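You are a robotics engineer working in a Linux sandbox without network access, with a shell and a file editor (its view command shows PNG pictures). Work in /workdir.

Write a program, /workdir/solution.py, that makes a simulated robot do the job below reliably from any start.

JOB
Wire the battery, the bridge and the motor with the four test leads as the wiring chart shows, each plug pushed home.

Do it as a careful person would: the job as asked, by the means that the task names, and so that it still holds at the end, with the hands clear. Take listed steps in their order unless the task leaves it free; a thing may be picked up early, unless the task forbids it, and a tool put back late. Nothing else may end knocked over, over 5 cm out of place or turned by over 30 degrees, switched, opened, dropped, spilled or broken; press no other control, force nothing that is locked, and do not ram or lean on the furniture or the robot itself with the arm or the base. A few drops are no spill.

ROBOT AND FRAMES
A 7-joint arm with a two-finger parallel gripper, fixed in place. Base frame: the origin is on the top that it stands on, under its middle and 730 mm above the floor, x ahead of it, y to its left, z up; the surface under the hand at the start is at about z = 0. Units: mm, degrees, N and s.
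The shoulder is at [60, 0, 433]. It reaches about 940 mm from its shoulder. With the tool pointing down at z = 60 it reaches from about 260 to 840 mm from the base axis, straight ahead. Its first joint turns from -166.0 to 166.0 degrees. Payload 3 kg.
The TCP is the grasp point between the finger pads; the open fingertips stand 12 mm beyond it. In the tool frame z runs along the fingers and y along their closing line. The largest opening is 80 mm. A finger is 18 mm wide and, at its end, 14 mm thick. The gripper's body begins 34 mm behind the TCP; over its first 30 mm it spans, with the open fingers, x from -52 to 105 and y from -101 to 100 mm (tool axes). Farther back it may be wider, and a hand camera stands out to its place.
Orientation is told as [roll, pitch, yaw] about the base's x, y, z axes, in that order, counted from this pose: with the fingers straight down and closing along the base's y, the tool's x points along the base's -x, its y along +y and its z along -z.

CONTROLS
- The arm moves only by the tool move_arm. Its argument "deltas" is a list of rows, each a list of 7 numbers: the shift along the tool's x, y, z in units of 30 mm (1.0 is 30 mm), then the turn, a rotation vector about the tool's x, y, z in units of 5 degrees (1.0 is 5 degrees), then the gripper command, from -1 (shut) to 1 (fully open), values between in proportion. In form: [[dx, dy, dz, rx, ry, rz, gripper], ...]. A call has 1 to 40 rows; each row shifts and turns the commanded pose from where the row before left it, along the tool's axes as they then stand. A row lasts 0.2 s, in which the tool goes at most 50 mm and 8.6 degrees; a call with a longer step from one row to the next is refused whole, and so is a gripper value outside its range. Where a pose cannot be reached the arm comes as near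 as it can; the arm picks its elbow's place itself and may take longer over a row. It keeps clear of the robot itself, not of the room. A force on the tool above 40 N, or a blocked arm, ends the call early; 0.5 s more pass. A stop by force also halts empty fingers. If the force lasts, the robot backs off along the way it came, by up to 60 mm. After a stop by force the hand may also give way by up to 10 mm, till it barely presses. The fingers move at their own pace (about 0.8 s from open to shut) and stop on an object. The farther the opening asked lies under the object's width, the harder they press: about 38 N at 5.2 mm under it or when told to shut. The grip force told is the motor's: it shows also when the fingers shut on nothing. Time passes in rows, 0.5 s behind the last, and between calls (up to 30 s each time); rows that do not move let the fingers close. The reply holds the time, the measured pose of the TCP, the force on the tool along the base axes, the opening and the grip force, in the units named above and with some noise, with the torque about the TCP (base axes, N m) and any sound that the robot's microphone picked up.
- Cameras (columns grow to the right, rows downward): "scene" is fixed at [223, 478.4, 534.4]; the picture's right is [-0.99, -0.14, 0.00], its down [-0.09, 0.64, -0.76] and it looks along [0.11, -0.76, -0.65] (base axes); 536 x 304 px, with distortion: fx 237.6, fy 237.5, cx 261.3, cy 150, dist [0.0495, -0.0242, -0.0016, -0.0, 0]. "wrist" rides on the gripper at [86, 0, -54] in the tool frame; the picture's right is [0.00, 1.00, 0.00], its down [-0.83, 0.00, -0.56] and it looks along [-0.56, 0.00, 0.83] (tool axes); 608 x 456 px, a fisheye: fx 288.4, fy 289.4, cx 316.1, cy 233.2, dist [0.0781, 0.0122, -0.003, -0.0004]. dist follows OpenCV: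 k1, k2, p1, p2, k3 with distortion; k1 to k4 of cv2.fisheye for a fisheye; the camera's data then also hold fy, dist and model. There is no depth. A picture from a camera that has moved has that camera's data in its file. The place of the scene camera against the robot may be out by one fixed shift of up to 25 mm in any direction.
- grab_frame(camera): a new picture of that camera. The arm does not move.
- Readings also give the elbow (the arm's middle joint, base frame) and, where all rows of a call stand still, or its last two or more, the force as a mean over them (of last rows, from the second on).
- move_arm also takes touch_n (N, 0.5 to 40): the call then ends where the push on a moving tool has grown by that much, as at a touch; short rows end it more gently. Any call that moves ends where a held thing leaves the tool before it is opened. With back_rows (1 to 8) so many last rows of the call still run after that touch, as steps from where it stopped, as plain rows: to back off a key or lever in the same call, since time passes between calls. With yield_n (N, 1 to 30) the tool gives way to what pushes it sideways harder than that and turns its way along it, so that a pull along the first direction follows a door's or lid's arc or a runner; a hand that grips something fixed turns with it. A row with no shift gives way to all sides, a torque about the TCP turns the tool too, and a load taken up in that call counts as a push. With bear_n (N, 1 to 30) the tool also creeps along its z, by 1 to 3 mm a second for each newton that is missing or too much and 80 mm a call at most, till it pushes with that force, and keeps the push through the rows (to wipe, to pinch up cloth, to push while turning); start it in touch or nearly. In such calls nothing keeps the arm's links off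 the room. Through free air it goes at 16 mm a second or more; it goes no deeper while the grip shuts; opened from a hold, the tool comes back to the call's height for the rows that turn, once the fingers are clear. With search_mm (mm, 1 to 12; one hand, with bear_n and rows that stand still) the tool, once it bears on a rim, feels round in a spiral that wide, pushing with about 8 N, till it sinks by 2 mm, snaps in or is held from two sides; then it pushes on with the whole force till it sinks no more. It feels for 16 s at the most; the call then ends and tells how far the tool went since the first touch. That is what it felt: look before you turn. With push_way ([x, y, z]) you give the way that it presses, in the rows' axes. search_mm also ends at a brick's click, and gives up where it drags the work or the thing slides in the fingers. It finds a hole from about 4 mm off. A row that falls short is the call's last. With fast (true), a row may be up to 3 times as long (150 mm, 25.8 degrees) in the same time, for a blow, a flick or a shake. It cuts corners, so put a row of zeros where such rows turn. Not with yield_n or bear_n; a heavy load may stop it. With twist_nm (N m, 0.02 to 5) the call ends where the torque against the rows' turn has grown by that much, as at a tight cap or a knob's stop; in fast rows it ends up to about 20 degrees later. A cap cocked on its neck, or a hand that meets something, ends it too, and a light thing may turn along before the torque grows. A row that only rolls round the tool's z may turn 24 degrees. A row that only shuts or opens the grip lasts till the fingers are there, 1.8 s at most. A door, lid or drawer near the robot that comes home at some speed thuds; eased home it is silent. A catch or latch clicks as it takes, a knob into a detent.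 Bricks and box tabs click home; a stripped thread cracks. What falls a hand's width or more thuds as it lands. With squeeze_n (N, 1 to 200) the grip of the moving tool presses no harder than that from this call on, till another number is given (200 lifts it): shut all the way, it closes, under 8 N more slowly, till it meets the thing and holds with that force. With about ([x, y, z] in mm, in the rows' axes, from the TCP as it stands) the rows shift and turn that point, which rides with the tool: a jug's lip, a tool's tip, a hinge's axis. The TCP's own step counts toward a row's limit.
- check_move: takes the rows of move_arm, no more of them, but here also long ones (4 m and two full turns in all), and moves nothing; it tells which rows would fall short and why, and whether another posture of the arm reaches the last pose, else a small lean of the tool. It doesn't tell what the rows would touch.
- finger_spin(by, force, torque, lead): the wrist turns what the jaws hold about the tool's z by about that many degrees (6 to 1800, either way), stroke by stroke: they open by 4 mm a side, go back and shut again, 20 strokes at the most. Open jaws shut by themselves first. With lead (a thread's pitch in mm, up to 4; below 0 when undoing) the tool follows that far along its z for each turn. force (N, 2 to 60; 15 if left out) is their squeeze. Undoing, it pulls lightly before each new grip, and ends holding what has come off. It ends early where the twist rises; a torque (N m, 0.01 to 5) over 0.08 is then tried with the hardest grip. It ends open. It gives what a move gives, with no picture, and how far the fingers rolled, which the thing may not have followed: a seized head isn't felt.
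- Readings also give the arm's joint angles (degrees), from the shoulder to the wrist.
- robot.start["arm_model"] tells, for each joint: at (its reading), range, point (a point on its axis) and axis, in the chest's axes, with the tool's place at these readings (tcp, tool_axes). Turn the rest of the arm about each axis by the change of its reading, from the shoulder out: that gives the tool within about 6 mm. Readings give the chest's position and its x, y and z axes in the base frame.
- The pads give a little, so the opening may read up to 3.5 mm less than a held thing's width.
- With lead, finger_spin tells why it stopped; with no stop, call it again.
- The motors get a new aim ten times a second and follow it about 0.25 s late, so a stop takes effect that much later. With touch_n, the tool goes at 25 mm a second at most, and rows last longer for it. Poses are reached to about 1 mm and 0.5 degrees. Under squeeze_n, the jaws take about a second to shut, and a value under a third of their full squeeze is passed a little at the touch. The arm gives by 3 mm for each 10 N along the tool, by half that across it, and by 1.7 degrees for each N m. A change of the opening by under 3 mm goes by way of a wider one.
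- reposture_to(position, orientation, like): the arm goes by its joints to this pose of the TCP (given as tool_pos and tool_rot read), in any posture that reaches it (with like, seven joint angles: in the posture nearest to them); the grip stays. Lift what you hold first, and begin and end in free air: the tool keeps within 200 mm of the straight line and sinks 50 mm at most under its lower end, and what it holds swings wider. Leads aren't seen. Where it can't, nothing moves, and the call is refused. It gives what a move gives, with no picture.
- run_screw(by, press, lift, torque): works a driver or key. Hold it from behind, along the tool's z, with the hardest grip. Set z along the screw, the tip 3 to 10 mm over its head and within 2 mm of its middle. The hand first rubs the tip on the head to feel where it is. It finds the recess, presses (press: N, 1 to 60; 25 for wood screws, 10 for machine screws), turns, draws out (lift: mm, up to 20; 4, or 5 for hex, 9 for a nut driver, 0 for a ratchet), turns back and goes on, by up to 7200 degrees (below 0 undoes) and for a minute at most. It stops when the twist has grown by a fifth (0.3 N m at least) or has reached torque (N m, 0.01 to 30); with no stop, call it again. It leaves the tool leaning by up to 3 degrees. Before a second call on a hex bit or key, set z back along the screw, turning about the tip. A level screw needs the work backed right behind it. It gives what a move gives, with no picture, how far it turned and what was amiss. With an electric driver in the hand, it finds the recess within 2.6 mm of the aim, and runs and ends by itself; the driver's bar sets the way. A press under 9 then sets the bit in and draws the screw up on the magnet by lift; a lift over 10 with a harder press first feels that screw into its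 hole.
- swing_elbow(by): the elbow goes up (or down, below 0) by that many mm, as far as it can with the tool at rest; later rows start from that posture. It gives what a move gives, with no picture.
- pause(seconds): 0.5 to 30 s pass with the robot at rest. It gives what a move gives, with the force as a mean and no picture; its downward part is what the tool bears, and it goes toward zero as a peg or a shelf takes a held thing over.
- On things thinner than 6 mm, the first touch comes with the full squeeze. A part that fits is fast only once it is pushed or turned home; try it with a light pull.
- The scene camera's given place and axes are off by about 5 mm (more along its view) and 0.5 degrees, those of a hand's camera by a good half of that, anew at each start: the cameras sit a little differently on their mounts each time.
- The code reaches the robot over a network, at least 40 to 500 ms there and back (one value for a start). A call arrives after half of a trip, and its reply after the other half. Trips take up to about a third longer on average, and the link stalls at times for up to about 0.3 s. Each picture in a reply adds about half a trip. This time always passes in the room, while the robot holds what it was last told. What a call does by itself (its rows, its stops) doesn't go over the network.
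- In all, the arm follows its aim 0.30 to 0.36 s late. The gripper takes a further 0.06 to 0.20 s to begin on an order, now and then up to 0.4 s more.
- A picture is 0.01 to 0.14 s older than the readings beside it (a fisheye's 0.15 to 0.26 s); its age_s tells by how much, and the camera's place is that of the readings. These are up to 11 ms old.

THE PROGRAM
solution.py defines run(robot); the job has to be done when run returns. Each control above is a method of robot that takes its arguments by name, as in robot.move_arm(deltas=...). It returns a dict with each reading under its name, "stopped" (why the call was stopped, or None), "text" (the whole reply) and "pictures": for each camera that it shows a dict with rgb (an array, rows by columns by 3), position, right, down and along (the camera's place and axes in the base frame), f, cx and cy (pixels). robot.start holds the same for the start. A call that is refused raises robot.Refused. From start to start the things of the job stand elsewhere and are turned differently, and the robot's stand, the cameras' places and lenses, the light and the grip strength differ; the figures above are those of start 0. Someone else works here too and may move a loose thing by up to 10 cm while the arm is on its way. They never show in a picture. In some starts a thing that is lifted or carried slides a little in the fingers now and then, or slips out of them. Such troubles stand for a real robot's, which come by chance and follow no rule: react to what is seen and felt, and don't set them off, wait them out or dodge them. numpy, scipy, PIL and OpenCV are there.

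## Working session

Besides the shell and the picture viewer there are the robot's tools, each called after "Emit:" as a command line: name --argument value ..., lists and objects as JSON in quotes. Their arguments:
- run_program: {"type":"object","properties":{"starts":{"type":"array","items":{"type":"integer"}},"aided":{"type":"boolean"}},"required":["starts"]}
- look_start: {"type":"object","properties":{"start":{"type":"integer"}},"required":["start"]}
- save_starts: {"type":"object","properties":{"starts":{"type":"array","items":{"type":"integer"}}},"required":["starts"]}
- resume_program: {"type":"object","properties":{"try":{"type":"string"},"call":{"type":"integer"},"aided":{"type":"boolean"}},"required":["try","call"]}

Start 0 reads:
clock: 0.0
tool_pos: [490.6, 269.8, 308.6]
tool_rot: [0.0, 0.0, 0.0]
wrist_force: [-0.2, -0.7, -1.1]
ft_torque: [0.0, 0.03, -0.05]
width: 80.1
gripper_force: 0.0
joint angles: [31.3, 3.3, 0.8, 134.4, -0.1, 42.4, 32.2]
elbow: [144.9, 51.3, 745.3]
chest position: [-0.1, 0.1, 433.0]
chest axes: [[1.0, -0.0004, 0.0], [0.0004, 1.0, 0.0], [0.0, 0.0, 1.0]]
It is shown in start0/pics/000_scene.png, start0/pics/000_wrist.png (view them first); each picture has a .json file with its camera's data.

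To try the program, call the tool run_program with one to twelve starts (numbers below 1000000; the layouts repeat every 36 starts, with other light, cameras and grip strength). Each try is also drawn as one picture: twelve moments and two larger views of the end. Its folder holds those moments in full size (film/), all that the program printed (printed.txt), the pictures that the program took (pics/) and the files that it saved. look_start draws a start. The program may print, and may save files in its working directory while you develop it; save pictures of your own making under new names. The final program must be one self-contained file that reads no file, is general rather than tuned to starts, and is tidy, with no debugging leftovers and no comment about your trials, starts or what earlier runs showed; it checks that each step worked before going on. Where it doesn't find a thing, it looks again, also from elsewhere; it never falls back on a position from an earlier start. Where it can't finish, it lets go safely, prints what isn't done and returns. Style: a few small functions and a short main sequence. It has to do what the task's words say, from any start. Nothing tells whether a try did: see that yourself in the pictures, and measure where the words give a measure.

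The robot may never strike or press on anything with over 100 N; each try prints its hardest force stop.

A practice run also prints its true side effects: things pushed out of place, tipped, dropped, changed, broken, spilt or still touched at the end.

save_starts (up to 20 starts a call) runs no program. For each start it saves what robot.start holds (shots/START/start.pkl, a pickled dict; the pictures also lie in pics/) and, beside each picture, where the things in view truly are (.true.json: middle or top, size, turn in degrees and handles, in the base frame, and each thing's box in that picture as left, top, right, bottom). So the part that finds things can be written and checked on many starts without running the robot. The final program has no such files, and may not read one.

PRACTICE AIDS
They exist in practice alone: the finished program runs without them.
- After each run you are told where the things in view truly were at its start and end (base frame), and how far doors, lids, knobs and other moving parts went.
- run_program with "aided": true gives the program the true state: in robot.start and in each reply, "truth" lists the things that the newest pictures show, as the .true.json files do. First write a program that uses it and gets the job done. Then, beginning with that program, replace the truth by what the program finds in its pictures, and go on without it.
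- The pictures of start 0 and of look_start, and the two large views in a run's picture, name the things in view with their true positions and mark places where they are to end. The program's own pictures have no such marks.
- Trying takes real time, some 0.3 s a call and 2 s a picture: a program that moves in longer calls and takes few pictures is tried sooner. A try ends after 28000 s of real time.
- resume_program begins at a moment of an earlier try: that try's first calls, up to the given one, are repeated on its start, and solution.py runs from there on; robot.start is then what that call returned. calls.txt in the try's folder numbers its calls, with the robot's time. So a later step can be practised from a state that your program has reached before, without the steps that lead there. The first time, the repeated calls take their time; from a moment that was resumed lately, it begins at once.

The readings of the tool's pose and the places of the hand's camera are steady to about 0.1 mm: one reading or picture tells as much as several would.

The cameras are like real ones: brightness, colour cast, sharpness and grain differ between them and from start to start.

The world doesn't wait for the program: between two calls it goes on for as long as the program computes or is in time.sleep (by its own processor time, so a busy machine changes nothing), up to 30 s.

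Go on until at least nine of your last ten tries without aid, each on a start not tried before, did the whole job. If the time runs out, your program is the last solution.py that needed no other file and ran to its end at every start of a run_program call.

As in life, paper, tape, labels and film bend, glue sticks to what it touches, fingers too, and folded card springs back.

```bash
cd /workdir; ls -laR . | head -50; cat start0/pics/*.json; nproc; free -g; python3 -c "import cv2, scipy, numpy; print(cv2.__version__, scipy.__version__, numpy.__version__)"; pip list 2>/dev/null
```

```text
.:
total 16
drwxr-xr-x  4 agent agent 4096 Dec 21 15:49 .
drwxr-xr-x 22 root  root  4096 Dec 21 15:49 ..
drwxr-xr-x  2 agent agent 4096 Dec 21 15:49 pics
drwxr-xr-x  3 agent agent 4096 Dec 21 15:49 start0

./pics:
total 8
drwxr-xr-x 2 agent agent 4096 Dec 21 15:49 .
drwxr-xr-x 4 agent agent 4096 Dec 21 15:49 ..

./start0:
total 12
drwxr-xr-x 3 agent agent 4096 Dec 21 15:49 .
drwxr-xr-x 4 agent agent 4096 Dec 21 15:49 ..
drwxr-xr-x 2 agent agent 4096 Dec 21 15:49 pics

./start0/pics:
total 572
drwxr-xr-x 2 agent agent   4096 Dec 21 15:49 .
drwxr-xr-x 3 agent agent   4096 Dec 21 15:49 ..
-rw-r--r-- 1 agent agent    269 Jan  1  1970 000_scene.json
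-rw-r--r-- 1 agent agent 211087 Jan  1  1970 000_scene.png
-rw-r--r-- 1 agent agent    267 Jan  1  1970 000_wrist.json
-rw-r--r-- 1 agent agent 354042 Jan  1  1970 000_wrist.png
{"position": [223.0, 478.4, 534.4], "right": [-0.9901, -0.14, 0.0], "down": [-0.0905, 0.64, -0.7631], "along": [0.1068, -0.7555, -0.6463], "f": 237.6, "cx": 261.3, "cy": 150.0, "fy": 237.5, "dist": [0.0495, -0.0242, -0.0016, -0.0, 0], "model": "radial", "age_s": 0.048}{"position": [404.2, 269.7, 363.2], "right": [0.001, 1.0, 0.0004], "down": [0.8277, -0.001, 0.5612], "along": [0.5612, -0.0002, -0.8277], "f": 288.4, "cx": 316.1, "cy": 233.2, "fy": 289.4, "dist": [0.0781, 0.0122, -0.003, -0.0004], "model": "fisheye", "age_s": 0.242}2
               total        used        free      shared  buff/cache   available
Mem:               3           0           3           0           0           3
Swap:              0           0           0
4.12.0 1.16.1 2.3.5
```

View /workdir/start0/pics/000_scene.png

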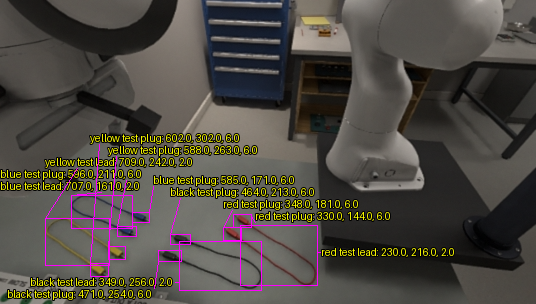

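View /workdir/start0/pics/000_wrist.png

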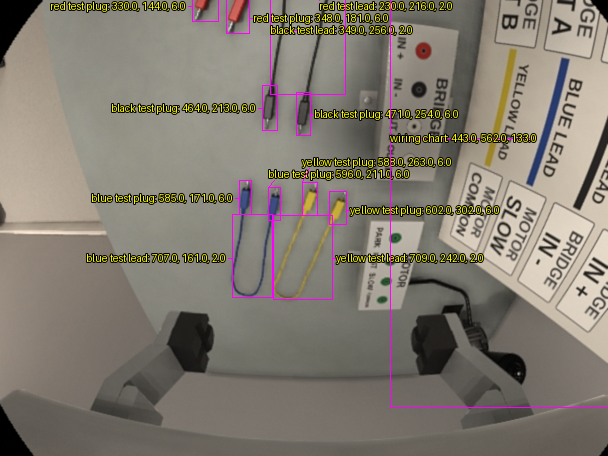

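Emit:
save_starts --starts '[0,1,2,3,4,5,6,7,8,9,10,11,12,13,14,15,16,17,18,19]'

```text
shots/0: start.pkl, pics/000_scene.true.json, pics/000_wrist.true.json
shots/1: start.pkl, pics/000_scene.true.json, pics/000_wrist.true.json
shots/2: start.pkl, pics/000_scene.true.json, pics/000_wrist.true.json
shots/3: start.pkl, pics/000_scene.true.json, pics/000_wrist.true.json
shots/4: start.pkl, pics/000_scene.true.json, pics/000_wrist.true.json
shots/5: start.pkl, pics/000_scene.true.json, pics/000_wrist.true.json
shots/6: start.pkl, pics/000_scene.true.json, pics/000_wrist.true.json
shots/7: start.pkl, pics/000_scene.true.json, pics/000_wrist.true.json
shots/8: start.pkl, pics/000_scene.true.json, pics/000_wrist.true.json
shots/9: start.pkl, pics/000_scene.true.json, pics/000_wrist.true.json
shots/10: start.pkl, pics/000_scene.true.json, pics/000_wrist.true.json
shots/11: start.pkl, pics/000_scene.true.json, pics/000_wrist.true.json
shots/12: start.pkl, pics/000_scene.true.json, pics/000_wrist.true.json
shots/13: start.pkl, pics/000_scene.true.json, pics/000_wrist.true.json
shots/14: start.pkl, pics/000_scene.true.json, pics/000_wrist.true.json
shots/15: start.pkl, pics/000_scene.true.json, pics/000_wrist.true.json
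shots/16: start.pkl, pics/000_scene.true.json, pics/000_wrist.true.json
shots/17: start.pkl, pics/000_scene.true.json, pics/000_wrist.true.json
shots/18: start.pkl, pics/000_scene.true.json, pics/000_wrist.true.json
shots/19: start.pkl, pics/000_scene.true.json, pics/000_wrist.true.json
```

Emit:
look_start --start 1

```text
clock: 0.0
tool_pos: [390.2, 391.3, 262.4]
tool_rot: [0.0, 0.0, 0.0]
wrist_force: [-0.9, -0.1, 0.2]
ft_torque: [0.02, -0.02, -0.01]
width: 80.2
gripper_force: 0.1
joint angles: [47.9, 9.2, 1.9, 134.9, -0.5, 36.0, 50.2]
elbow: [148.2, 97.3, 734.0]
chest position: [0.1, 0.0, 433.2]
chest axes: [[1.0, 0.0, 0.0], [0.0, 1.0, 0.0], [0.0, 0.0, 1.0]]
pictures: runs/002_start1/pics/000_scene.png, runs/002_start1/pics/000_wrist.png
```

```bash
cd /workdir; ls -R shots/0 runs; cat shots/0/pics/000_wrist.true.json; echo; cat shots/0/pics/000_scene.true.json; python3 -c "
import pickle
s=pickle.load(open('shots/0/start.pkl','rb'))
for k,v in s.items():
    if k=='pictures':
        for c,p in v.items(): print(c,{a:(b if a!='rgb' else b.shape) for a,b in p.items()})
    else: print(k,v)
"
```

```text
runs:
002_start1

runs/002_start1:
pics

runs/002_start1/pics:
000_scene.json
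000_scene.png
000_wrist.json
000_wrist.png

shots/0:
pics
start.pkl

shots/0/pics:
000_scene.json
000_scene.png
000_scene.true.json
000_wrist.json
000_wrist.png
000_wrist.true.json
{"time_s": 0.0, "things": [{"name": "red test lead", "centre": [230.0, 216.0, 2.0], "corners": [[307.0, 155.0, 6.0], [326.0, 192.0, 6.0], [169.0, 269.0, 2.0], [153.0, 237.0, 2.0]], "top_z": 6.0, "box": [207, -132, 315, -7]}, {"name": "red test plug", "centre": [330.0, 144.0, 6.0], "size": [12.0, 12.0, 54.0], "yaw": -116.0, "tilt": 90, "foot_top_z": [0.0, 12.0], "box": [192, -27, 218, 21]}, {"name": "red test plug", "centre": [348.0, 181.0, 6.0], "size": [12.0, 12.0, 54.0], "yaw": -116.0, "tilt": 90, "foot_top_z": [0.0, 12.0], "box": [226, -13, 249, 33]}, {"name": "black test lead", "centre": [349.0, 256.0, 2.0], "corners": [[439.0, 217.0, 6.0], [447.0, 259.0, 6.0], [276.0, 290.0, 2.0], [268.0, 260.0, 2.0]], "top_z": 6.0, "box": [270, -68, 345, 94]}, {"name": "black test plug", "centre": [464.0, 213.0, 6.0], "size": [12.0, 12.0, 54.0], "yaw": -101.0, "tilt": 90, "foot_top_z": [0.0, 12.0], "box": [262, 85, 277, 130]}, {"name": "black test plug", "centre": [471.0, 254.0, 6.0], "size": [12.0, 12.0, 54.0], "yaw": -101.0, "tilt": 90, "foot_top_z": [0.0, 12.0], "box": [296, 92, 310, 135]}, {"name": "blue test lead", "centre": [707.0, 161.0, 2.0], "corners": [[780.0, 128.0, 2.0], [787.0, 155.0, 2.0], [620.0, 205.0, 6.0], [609.0, 164.0, 6.0]], "top_z": 6.0, "box": [232, 214, 272, 297]}, {"name": "blue test plug", "centre": [585.0, 171.0, 6.0], "size": [12.0, 12.0, 54.0], "yaw": 76.0, "tilt": 90, "foot_top_z": [0.0, 12.0], "box": [239, 180, 251, 214]}, {"name": "blue test plug", "centre": [596.0, 211.0, 6.0], "size": [12.0, 12.0, 54.0], "yaw": 76.0, "tilt": 90, "foot_top_z": [0.0, 12.0], "box": [268, 187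, 280, 220]}, {"name": "yellow test lead", "centre": [709.0, 242.0, 2.0], "corners": [[780.0, 200.0, 2.0], [791.0, 231.0, 2.0], [625.0, 294.0, 6.0], [612.0, 254.0, 6.0]], "top_z": 6.0, "box": [273, 215, 332, 299]}, {"name": "yellow test plug", "centre": [588.0, 263.0, 6.0], "size": [12.0, 12.0, 54.0], "yaw": 71.0, "tilt": 90, "foot_top_z": [0.0, 12.0], "box": [302, 182, 317, 215]}, {"name": "yellow test plug", "centre": [602.0, 302.0, 6.0], "size": [12.0, 12.0, 54.0], "yaw": 71.0, "tilt": 90, "foot_top_z": [0.0, 12.0], "box": [329, 191, 346, 224]}, {"name": "wiring chart", "centre": [443.0, 562.0, 133.0], "size": [420.0, 193.0, 265.0], "yaw": 0.0, "tilt": 0, "foot_top_z": [0.0, 265.0], "box": [390, -128, 670, 407]}]}
{"time_s": 0.0, "things": [{"name": "red test lead", "centre": [230.0, 216.0, 2.0], "corners": [[307.0, 155.0, 6.0], [326.0, 192.0, 6.0], [169.0, 269.0, 2.0], [153.0, 237.0, 2.0]], "top_z": 6.0, "box": [240, 225, 317, 285]}, {"name": "red test plug", "centre": [330.0, 144.0, 6.0], "size": [12.0, 12.0, 54.0], "yaw": -116.0, "tilt": 90, "foot_top_z": [0.0, 12.0], "box": [233, 214, 251, 227]}, {"name": "red test plug", "centre": [348.0, 181.0, 6.0], "size": [12.0, 12.0, 54.0], "yaw": -116.0, "tilt": 90, "foot_top_z": [0.0, 12.0], "box": [223, 227, 241, 240]}, {"name": "black test lead", "centre": [349.0, 256.0, 2.0], "corners": [[439.0, 217.0, 6.0], [447.0, 259.0, 6.0], [276.0, 290.0, 2.0], [268.0, 260.0, 2.0]], "top_z": 6.0, "box": [179, 241, 261, 290]}, {"name": "black test plug", "centre": [464.0, 213.0, 6.0], "size": [12.0, 12.0, 54.0], "yaw": -101.0, "tilt": 90, "foot_top_z": [0.0, 12.0], "box": [170, 234, 190, 244]}, {"name": "black test plug", "centre": [471.0, 254.0, 6.0], "size": [12.0, 12.0, 54.0], "yaw": -101.0, "tilt": 90, "foot_top_z": [0.0, 12.0],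 "box": [158, 250, 181, 261]}, {"name": "blue test lead", "centre": [707.0, 161.0, 2.0], "corners": [[780.0, 128.0, 2.0], [787.0, 155.0, 2.0], [620.0, 205.0, 6.0], [609.0, 164.0, 6.0]], "top_z": 6.0, "box": [71, 195, 132, 228]}, {"name": "blue test plug", "centre": [585.0, 171.0, 6.0], "size": [12.0, 12.0, 54.0], "yaw": 76.0, "tilt": 90, "foot_top_z": [0.0, 12.0], "box": [132, 212, 149, 222]}, {"name": "blue test plug", "centre": [596.0, 211.0, 6.0], "size": [12.0, 12.0, 54.0], "yaw": 76.0, "tilt": 90, "foot_top_z": [0.0, 12.0], "box": [117, 226, 136, 236]}, {"name": "yellow test lead", "centre": [709.0, 242.0, 2.0], "corners": [[780.0, 200.0, 2.0], [791.0, 231.0, 2.0], [625.0, 294.0, 6.0], [612.0, 254.0, 6.0]], "top_z": 6.0, "box": [45, 218, 109, 265]}, {"name": "yellow test plug", "centre": [588.0, 263.0, 6.0], "size": [12.0, 12.0, 54.0], "yaw": 71.0, "tilt": 90, "foot_top_z": [0.0, 12.0], "box": [108, 246, 125, 259]}, {"name": "yellow test plug", "centre": [602.0, 302.0, 6.0], "size": [12.0, 12.0, 54.0], "yaw": 71.0, "tilt": 90, "foot_top_z": [0.0, 12.0], "box": [90, 263, 108, 276]}, {"name": "wiring chart", "centre": [443.0, 562.0, 133.0], "size": [420.0, 193.0, 265.0], "yaw": 0.0, "tilt": 0, "foot_top_z": [0.0, 265.0]}]}stopped None
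text clock: 0.0
tool_pos: [490.6, 269.8, 308.6]
tool_rot: [0.0, 0.0, 0.0]
wrist_force: [-0.2, -0.7, -1.1]
ft_torque: [0.0, 0.03, -0.05]
width: 80.1
gripper_force: 0.0
joint angles: [31.3, 3.3, 0.8, 134.4, -0.1, 42.4, 32.2]
elbow: [144.9, 51.3, 745.3]
chest position: [-0.1, 0.1, 433.0]
chest axes: [[1.0, -0.0004, 0.0], [0.0004, 1.0, 0.0], [0.0, 0.0, 1.0]]
clock 0.0
tool_pos [490.6, 269.8, 308.6]
tool_rot [0.0, 0.0, 0.0]
wrist_force [-0.2, -0.7, -1.1]
ft_torque [0.0, 0.03, -0.05]
width 80.1
gripper_force 0.0
joint angles [31.3, 3.3, 0.8, 134.4, -0.1, 42.4, 32.2]
elbow [144.9, 51.3, 745.3]
chest position [-0.1, 0.1, 433.0]
chest axes [[1.0, -0.0004, 0.0], [0.0004, 1.0, 0.0], [0.0, 0.0, 1.0]]
scene {'position': array([223. , 478.4, 534.4]), 'right': array([-0.9901, -0.14  ,  0.    ]), 'down': array([-0.0905,  0.64  , -0.7631]), 'along': array([ 0.1068, -0.7555, -0.6463]), 'f': 237.6, 'cx': 261.3, 'cy': 150.0, 'fy': 237.5, 'dist': array([ 0.0495, -0.0242, -0.0016, -0.    ,  0.    ]), 'model': 'radial', 'age_s': 0.048, 'rgb': (304, 536, 3)}
wrist {'position': array([404.2, 269.7, 363.2]), 'right': array([1.e-03, 1.e+00, 4.e-04]), 'down': array([ 0.8277, -0.001 ,  0.5612]), 'along': array([ 5.612e-01, -2.000e-04, -8.277e-01]), 'f': 288.4, 'cx': 316.1, 'cy': 233.2, 'fy': 289.4, 'dist': array([ 0.0781,  0.0122, -0.003 , -0.0004]), 'model': 'fisheye', 'age_s': 0.242, 'rgb': (456, 608, 3)}
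arm_model {'at': [31.27, 3.27, 0.84, 134.37, -0.07, 42.37, 32.18], 'range': [[-164.0, 164.0], [-99.0, 99.0], [-164.0, 164.0], [6.0, 174.0], [-164.0, 164.0], [-33.0, 179.0], [-209.0, 119.0]], 'point': [[60.0, 0.0, 0.0], [60.0, 0.0, 0.0], [75.4, 9.3, 315.5], [145.2, 53.1, 310.8], [415.9, 223.2, 82.7], [415.9, 223.2, 82.7], [490.4, 270.0, -24.3]], 'axis': [[0.0, 0.0, 1.0], [-0.5191, 0.8547, 0.0], [0.0487, 0.0296, 0.9984], [-0.5315, 0.8471, 0.0008], [0.5704, 0.3586, -0.7389], [-0.5323, 0.8466, 0.0], [-0.0001, -0.0001, -1.0]], 'slides': [False, False, False, False, False, False, False], 'tcp': [490.4, 270.0, -124.3], 'tool_axes': [[-1.0, 0.0004, 0.0001], [0.0004, 1.0, -0.0001], [-0.0001, -0.0001, -1.0]]}
```

View /workdir/runs/002_start1/pics/000_wrist.png

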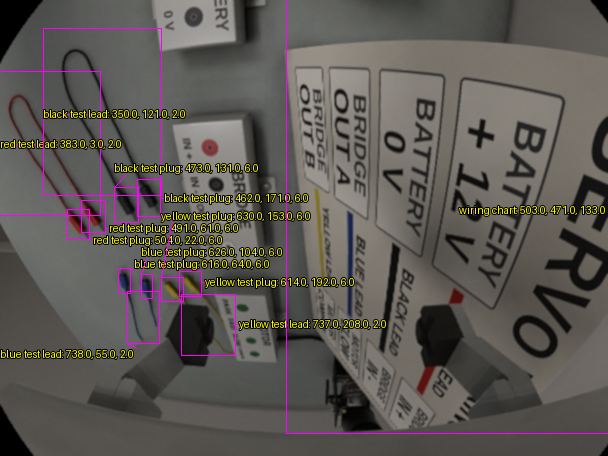

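Emit:
save_starts --starts '[20,21,22,23,24,25,26,27,28,29,30,31,32,33,34,35]'

```text
shots/20: start.pkl, pics/000_scene.true.json, pics/000_wrist.true.json
shots/21: start.pkl, pics/000_scene.true.json, pics/000_wrist.true.json
shots/22: start.pkl, pics/000_scene.true.json, pics/000_wrist.true.json
shots/23: start.pkl, pics/000_scene.true.json, pics/000_wrist.true.json
shots/24: start.pkl, pics/000_scene.true.json, pics/000_wrist.true.json
shots/25: start.pkl, pics/000_scene.true.json, pics/000_wrist.true.json
shots/26: start.pkl, pics/000_scene.true.json, pics/000_wrist.true.json
shots/27: start.pkl, pics/000_scene.true.json, pics/000_wrist.true.json
shots/28: start.pkl, pics/000_scene.true.json, pics/000_wrist.true.json
shots/29: start.pkl, pics/000_scene.true.json, pics/000_wrist.true.json
shots/30: start.pkl, pics/000_scene.true.json, pics/000_wrist.true.json
shots/31: start.pkl, pics/000_scene.true.json, pics/000_wrist.true.json
shots/32: start.pkl, pics/000_scene.true.json, pics/000_wrist.true.json
shots/33: start.pkl, pics/000_scene.true.json, pics/000_wrist.true.json
shots/34: start.pkl, pics/000_scene.true.json, pics/000_wrist.true.json
shots/35: start.pkl, pics/000_scene.true.json, pics/000_wrist.true.json
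```

```bash
cd /workdir; mkdir -p dev; cat > dev/sheet.py <<'E'
import cv2, numpy as np, sys
def sheet(ims, cols, labels=None):
    h=max(i.shape[0] for i in ims); w=max(i.shape[1] for i in ims)
    rows=(len(ims)+cols-1)//cols
    out=np.zeros((rows*h,cols*w,3),np.uint8)
    for k,i in enumerate(ims):
        if i.ndim==2: i=cv2.cvtColor(i,cv2.COLOR_GRAY2BGR)
        out[k//cols*h:k//cols*h+i.shape[0],k%cols*w:k%cols*w+i.shape[1]]=i
        if labels is not None: cv2.putText(out,str(labels[k]),(k%cols*w+4,k//cols*h+18),0,0.6,(0,255,0),2)
    return out
E
cd dev; python3 -c "
from sheet import *
for n,r in enumerate([range(0,9),range(9,18)]):
    cv2.imwrite(f'w{n}.png',sheet([cv2.imread(f'../shots/{i}/pics/000_wrist.png') for i in r],3,list(r)))
r=range(0,12)
cv2.imwrite(f's0.png',sheet([cv2.imread(f'../shots/{i}/pics/000_scene.png') for i in r],3,list(r)))
"
```

```text
(no output)
```

View /workdir/dev/w0.png

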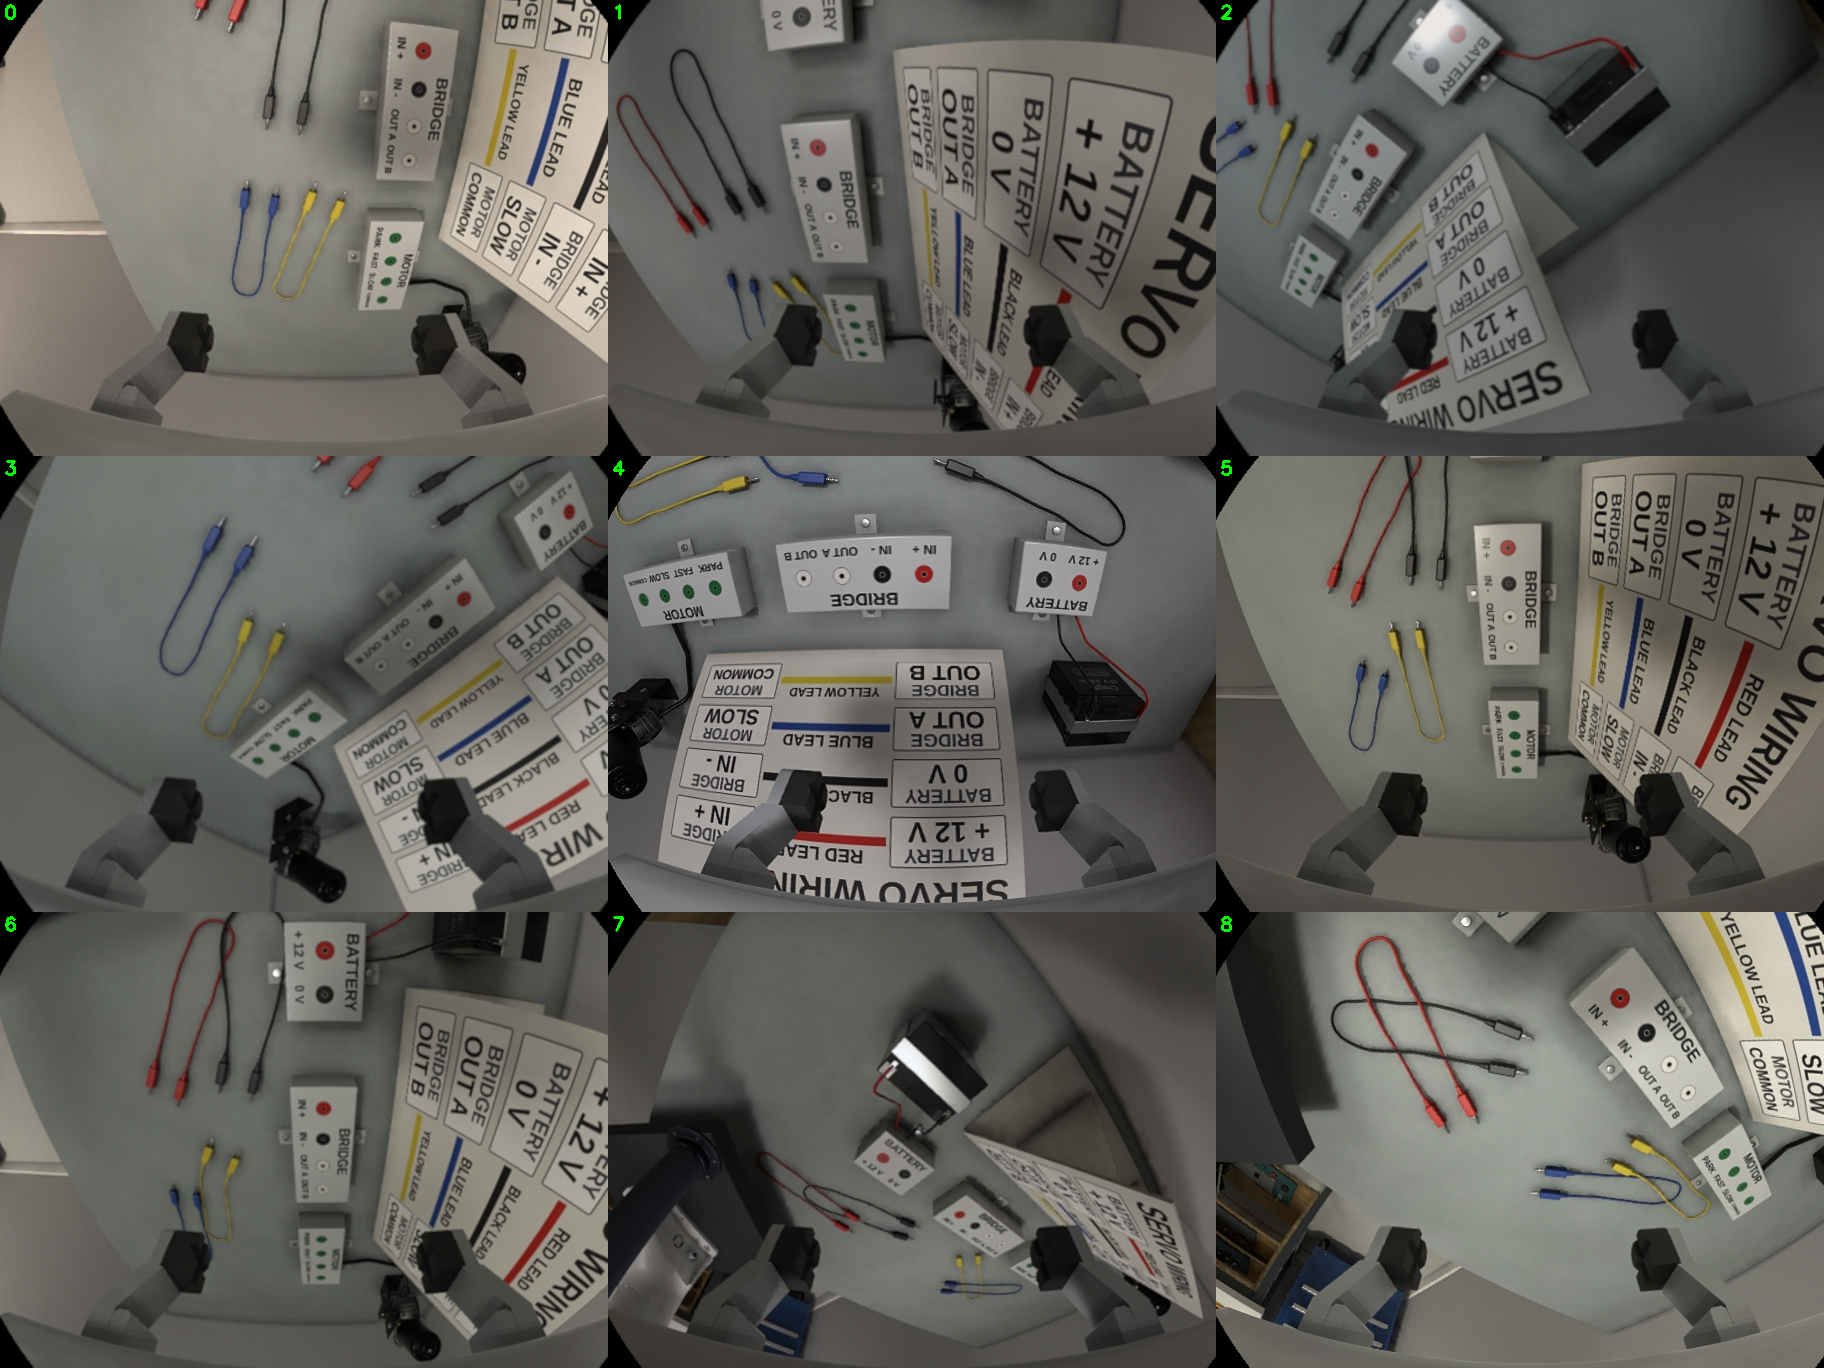

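View /workdir/dev/s0.png

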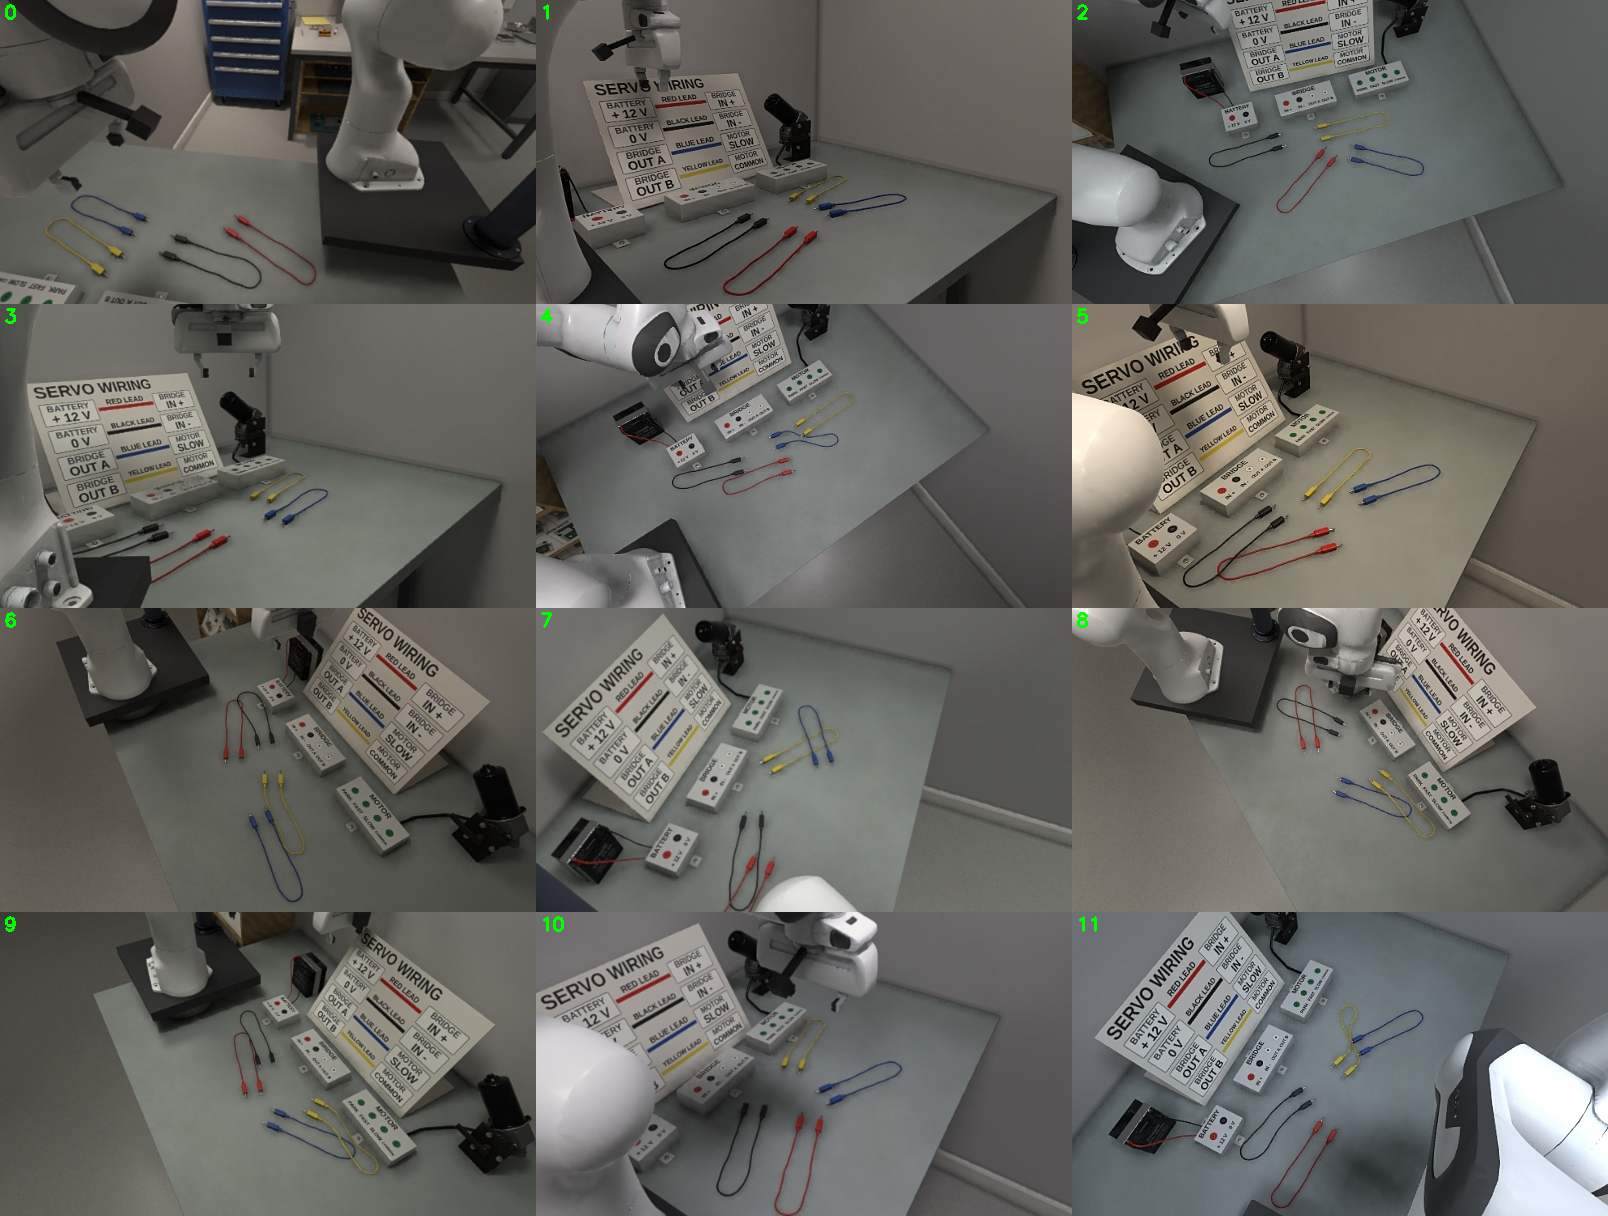

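```bash
cd /workdir/dev; python3 -c "
from sheet import *
for n,r in enumerate([range(12,24),range(24,36)]):
    cv2.imwrite(f's{n+1}.png',sheet([cv2.imread(f'../shots/{i}/pics/000_scene.png') for i in r],3,list(r)))
import json,pickle
for i in range(36):
    s=pickle.load(open(f'../shots/{i}/start.pkl','rb'))
    th={}
    for c in ['scene','wrist']:
        for t in json.load(open(f'../shots/{i}/pics/000_{c}.true.json'))['things']:
            th[(t['name'],tuple(t['centre']))]=t
    ch=[t for t in th.values() if t['name']=='wiring chart']
    w=s['pictures']['wrist']
    print(i,s['tool_pos'],s['tool_rot'],[(t['centre'],t['yaw'],t['size']) for t in ch],sorted(set(k[0] for k in th if 'test' not in k[0])),w['rgb'].shape,w['f'],s['pictures']['scene']['position'],s['joint angles'])
"
```

```text
0 [490.6, 269.8, 308.6] [0.0, 0.0, 0.0] [([443.0, 562.0, 133.0], 0.0, [420.0, 193.0, 265.0])] ['wiring chart'] (456, 608, 3) 288.4 [223.  478.4 534.4] [31.3, 3.3, 0.8, 134.4, -0.1, 42.4, 32.2]
1 [390.2, 391.3, 262.4] [0.0, 0.0, 0.0] [([503.0, 471.0, 133.0], 4.0, [420.0, 193.0, 265.0])] ['wiring chart'] (456, 608, 3) 288.4 [  16.1 -476.4  350.3] [47.9, 9.2, 1.9, 134.9, -0.5, 36.0, 50.2]
2 [470.4, 118.2, 298.1] [0.0, 0.0, 0.0] [([681.0, -33.0, 133.0], -48.0, [420.0, 193.0, 265.0])] ['wiring chart'] (456, 608, 3) 288.4 [ 151.9 -398.6  930.1] [13.4, -7.9, 2.7, 150.0, 0.6, 37.9, 15.6]
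3 [513.5, -211.4, 295.4] [0.0, 0.0, 0.0] [([689.0, 36.0, 133.0], -45.0, [420.0, 193.0, 265.0])] ['wiring chart'] (456, 608, 3) 288.4 [-305.7 -253.7  366.3] [-23.7, 3.6, -1.2, 136.3, 0.1, 40.1, -25.1]
4 [359.0, -388.1, 279.9] [0.0, 0.0, 0.0] [([531.0, -498.0, 133.0], -90.0, [420.0, 193.0, 265.0])] ['wiring chart'] (456, 608, 3) 288.4 [-117.2 -348.3  907.8] [-51.7, 3.9, -0.7, 138.8, 0.1, 37.2, -52.5]
5 [437.7, 209.7, 329.6] [0.0, 0.0, 0.0] [([501.0, 367.0, 133.0], 1.0, [420.0, 193.0, 265.0])] ['wiring chart'] (456, 608, 3) 288.4 [ -12.  -362.8  650.7] [26.8, -11.1, 2.3, 147.7, 0.6, 43.4, 28.6]
6 [324.8, 372.6, 286.5] [0.0, 0.0, 0.0] [([464.0, 573.0, 133.0], 1.0, [420.0, 193.0, 265.0])] ['wiring chart'] (456, 608, 3) 288.4 [889.4 -45.2 824.9] [53.7, -1.7, 0.9, 144.9, 0.0, 36.9, 54.6]
7 [-276.3, 487.1, 318.4] [0.1, 0.0, 0.1] [([-56.0, 759.0, 133.0], 45.0, [420.0, 193.0, 265.0])] ['wiring chart'] (456, 608, 3) 288.4 [-17.4 -13.6 873.1] [10.9, -44.9, 103.8, 113.1, 49.5, 64.3, 93.1]
8 [69.2, 467.4, 252.4] [0.0, 0.0, 0.0] [([-79.0, 712.0, 133.0], 40.0, [420.0, 193.0, 265.0])] ['wiring chart'] (456, 608, 3) 288.4 [502.8 499.1 928.3] [92.0, 4.4, -3.0, 143.7, 0.5, 31.9, 88.6]
9 [288.1, 390.4, 266.8] [0.0, 0.0, 0.0] [([490.0, 404.0, 133.0], 0.0, [420.0, 193.0, 265.0])] ['wiring chart'] (456, 608, 3) 288.4 [ 919.6 -211.5  823.2] [59.7, 0.2, 0.1, 146.3, 0.0, 33.4, 59.8]
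10 [483.1, -44.4, 303.2] [0.0, 0.0, 0.0] [([455.0, 348.0, 133.0], -3.0, [420.0, 193.0, 265.0])] ['wiring chart'] (456, 608, 3) 288.4 [ -26.9 -326.8  678.3] [9.0, -9.2, -15.3, 150.1, -3.9, 38.8, -3.1]
11 [446.9, -126.8, 354.3] [0.0, 0.0, 0.0] [] [] (456, 608, 3) 288.4 [207.7  46.4 915.4] [-1.1, -19.0, -17.3, 150.5, -7.5, 48.0, -12.4]
12 [495.3, 39.8, 317.4] [0.0, 0.0, 0.0] [([697.0, 99.0, 133.0], -41.0, [420.0, 193.0, 265.0])] ['wiring chart'] (456, 608, 3) 288.4 [ 603.4 -655.6  771.9] [2.5, -8.8, 2.8, 147.4, 0.6, 41.4, 4.7]
13 [439.2, -206.2, 359.9] [0.0, 0.0, 0.0] [] [] (456, 608, 3) 288.4 [ 487.2 -846.3  630.6] [9.1, -18.0, -37.5, 145.6, -14.3, 49.8, -17.7]
14 [469.7, 304.8, 351.7] [0.0, 0.0, 0.0] [([463.0, 461.0, 133.0], 2.0, [420.0, 193.0, 265.0])] ['wiring chart'] (456, 608, 3) 288.4 [ -24.2 -459.3  313.2] [36.2, -0.6, 0.4, 131.8, 0.0, 48.8, 36.6]
15 [371.3, -260.7, 337.7] [0.0, 0.0, 0.0] [([460.0, -444.0, 133.0], -94.0, [420.0, 193.0, 265.0])] ['wiring chart'] (456, 608, 3) 288.4 [-158.1 -298.9 1296.9] [-39.6, -16.6, -0.3, 151.9, -0.1, 44.7, -39.8]
16 [484.9, 14.1, 309.2] [0.0, 0.0, 0.0] [] [] (456, 608, 3) 288.4 [-233.7   44.1  504.9] [0.5, -9.7, 1.5, 149.9, 0.4, 39.8, 1.7]
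17 [-260.8, 495.4, 276.8] [0.0, 0.0, 0.1] [([-79.0, 714.0, 133.0], 40.0, [420.0, 193.0, 265.0])] ['wiring chart'] (456, 608, 3) 288.4 [-13.  -58.5 808. ] [8.3, -51.3, 105.4, 113.9, 57.1, 63.7, 87.7]
18 [441.7, -123.3, 312.1] [0.0, 0.0, 0.0] [] [] (456, 608, 3) 288.4 [  88.2 -258.5  791.5] [15.7, -17.0, -35.1, 153.7, -14.8, 41.3, -7.0]
19 [58.7, -404.8, 260.7] [0.0, 0.0, 0.1] [] [] (456, 608, 3) 288.4 [-153.9  -16.9  672.9] [-90.0, -5.9, -0.2, 155.1, -0.1, 30.7, -90.2]
20 [543.3, -135.3, 268.2] [0.0, 0.0, 0.0] [([706.0, 16.0, 133.0], -43.0, [420.0, 193.0, 265.0])] ['wiring chart'] (456, 608, 3) 288.4 [-125.  -183.1  694.9] [-52.7, 8.8, 36.5, 136.7, -8.8, 36.5, -9.4]
21 [544.5, -100.5, 260.1] [0.0, 0.0, 0.0] [([601.0, -26.0, 133.0], -46.0, [420.0, 193.0, 265.0])] ['wiring chart'] (456, 608, 3) 288.4 [-318.8 -178.8  497.1] [-48.7, 8.9, 36.4, 138.2, -9.2, 35.0, -5.1]
22 [-254.5, 498.8, 282.9] [0.0, 0.0, 0.1] [([-30.0, 783.0, 133.0], 45.0, [420.0, 193.0, 265.0])] ['wiring chart'] (456, 608, 3) 288.4 [-1.000e-01 -6.350e+01  8.032e+02] [8.1, -50.9, 104.7, 114.0, 56.5, 64.1, 87.2]
23 [507.6, 62.5, 353.6] [0.0, 0.0, -0.1] [] [] (456, 608, 3) 288.4 [ 955.5 -328.1  628.2] [5.1, -10.3, 2.8, 142.7, 0.7, 47.6, 7.5]
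24 [505.5, 151.7, 332.0] [0.0, 0.0, 0.0] [([531.0, 476.0, 133.0], -1.0, [420.0, 193.0, 265.0])] ['wiring chart'] (456, 608, 3) 288.4 [ 949.3 -103.9  799.8] [16.5, -5.0, 2.3, 140.5, 0.3, 44.5, 18.6]
25 [443.8, -195.7, 348.1] [0.0, 0.0, 0.0] [([721.0, 10.0, 133.0], -47.0, [420.0, 193.0, 265.0])] ['wiring chart'] (456, 608, 3) 288.4 [-165.6 -190.7  667. ] [15.6, -17.9, -42.8, 146.3, -16.3, 48.2, -14.7]
26 [432.1, 123.4, 296.6] [0.0, 0.0, 0.0] [] [] (456, 608, 3) 288.4 [ 948.  -191.6  702. ] [17.8, -13.6, 0.6, 156.4, 0.2, 37.2, 18.2]
27 [339.1, 404.7, 310.4] [0.0, 0.0, 0.0] [([530.0, 572.0, 133.0], -1.0, [420.0, 193.0, 265.0])] ['wiring chart'] (456, 608, 3) 288.4 [-232.5   12.1  461.4] [55.2, 0.6, 0.3, 137.5, 0.0, 41.9, 55.5]
28 [22.6, 517.3, 259.0] [0.0, 0.0, 0.0] [([-73.0, 723.0, 133.0], 44.0, [420.0, 193.0, 265.0])] ['wiring chart'] (456, 608, 3) 288.4 [385.8 655.1 528.6] [119.9, 11.6, -25.4, 133.5, 8.4, 36.2, 88.1]
29 [-77.1, -443.6, 359.3] [0.0, 0.0, 0.0] [] [] (456, 608, 3) 288.4 [  93.8 -157.6  911.5] [-106.3, -8.8, -0.9, 140.1, -0.2, 48.7, -107.1]
30 [-25.7, 409.6, 305.9] [0.0, 0.0, 0.0] [([-71.0, 713.0, 133.0], 42.0, [420.0, 193.0, 265.0])] ['wiring chart'] (456, 608, 3) 288.4 [458.  372.  934.5] [52.3, -16.0, 51.3, 150.7, 19.1, 41.1, 87.8]
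31 [334.1, 410.2, 354.5] [0.0, 0.0, 0.0] [([506.0, 566.0, 133.0], 5.0, [420.0, 193.0, 265.0])] ['wiring chart'] (456, 608, 3) 288.4 [952.7  60.3 811.5] [54.1, -3.6, 2.2, 135.0, 0.2, 48.6, 56.2]
32 [348.7, 332.1, 322.9] [0.0, 0.0, 0.0] [] [] (456, 608, 3) 288.4 [735.5 480.1 784.7] [46.8, -9.0, 2.2, 146.6, 0.5, 42.4, 48.6]
33 [452.2, 149.0, 310.4] [0.0, 0.0, 0.0] [([718.0, 19.0, 133.0], -46.0, [420.0, 193.0, 265.0])] ['wiring chart'] (456, 608, 3) 288.4 [ 641.  -696.4  840.7] [19.0, -10.8, 1.9, 150.9, 0.5, 39.9, 20.4]
34 [-14.2, -388.2, 284.1] [0.0, 0.0, 0.0] [] [] (456, 608, 3) 288.4 [-345.3   95.7  457.5] [-100.5, -11.1, -0.3, 156.3, -0.1, 34.9, -100.8]
35 [-84.1, 325.2, 318.0] [0.0, 0.0, 0.0] [] [] (456, 608, 3) 288.4 [-136.2 -204.3  459.6] [51.2, -51.1, 66.3, 157.3, 53.3, 62.7, 74.6]
```

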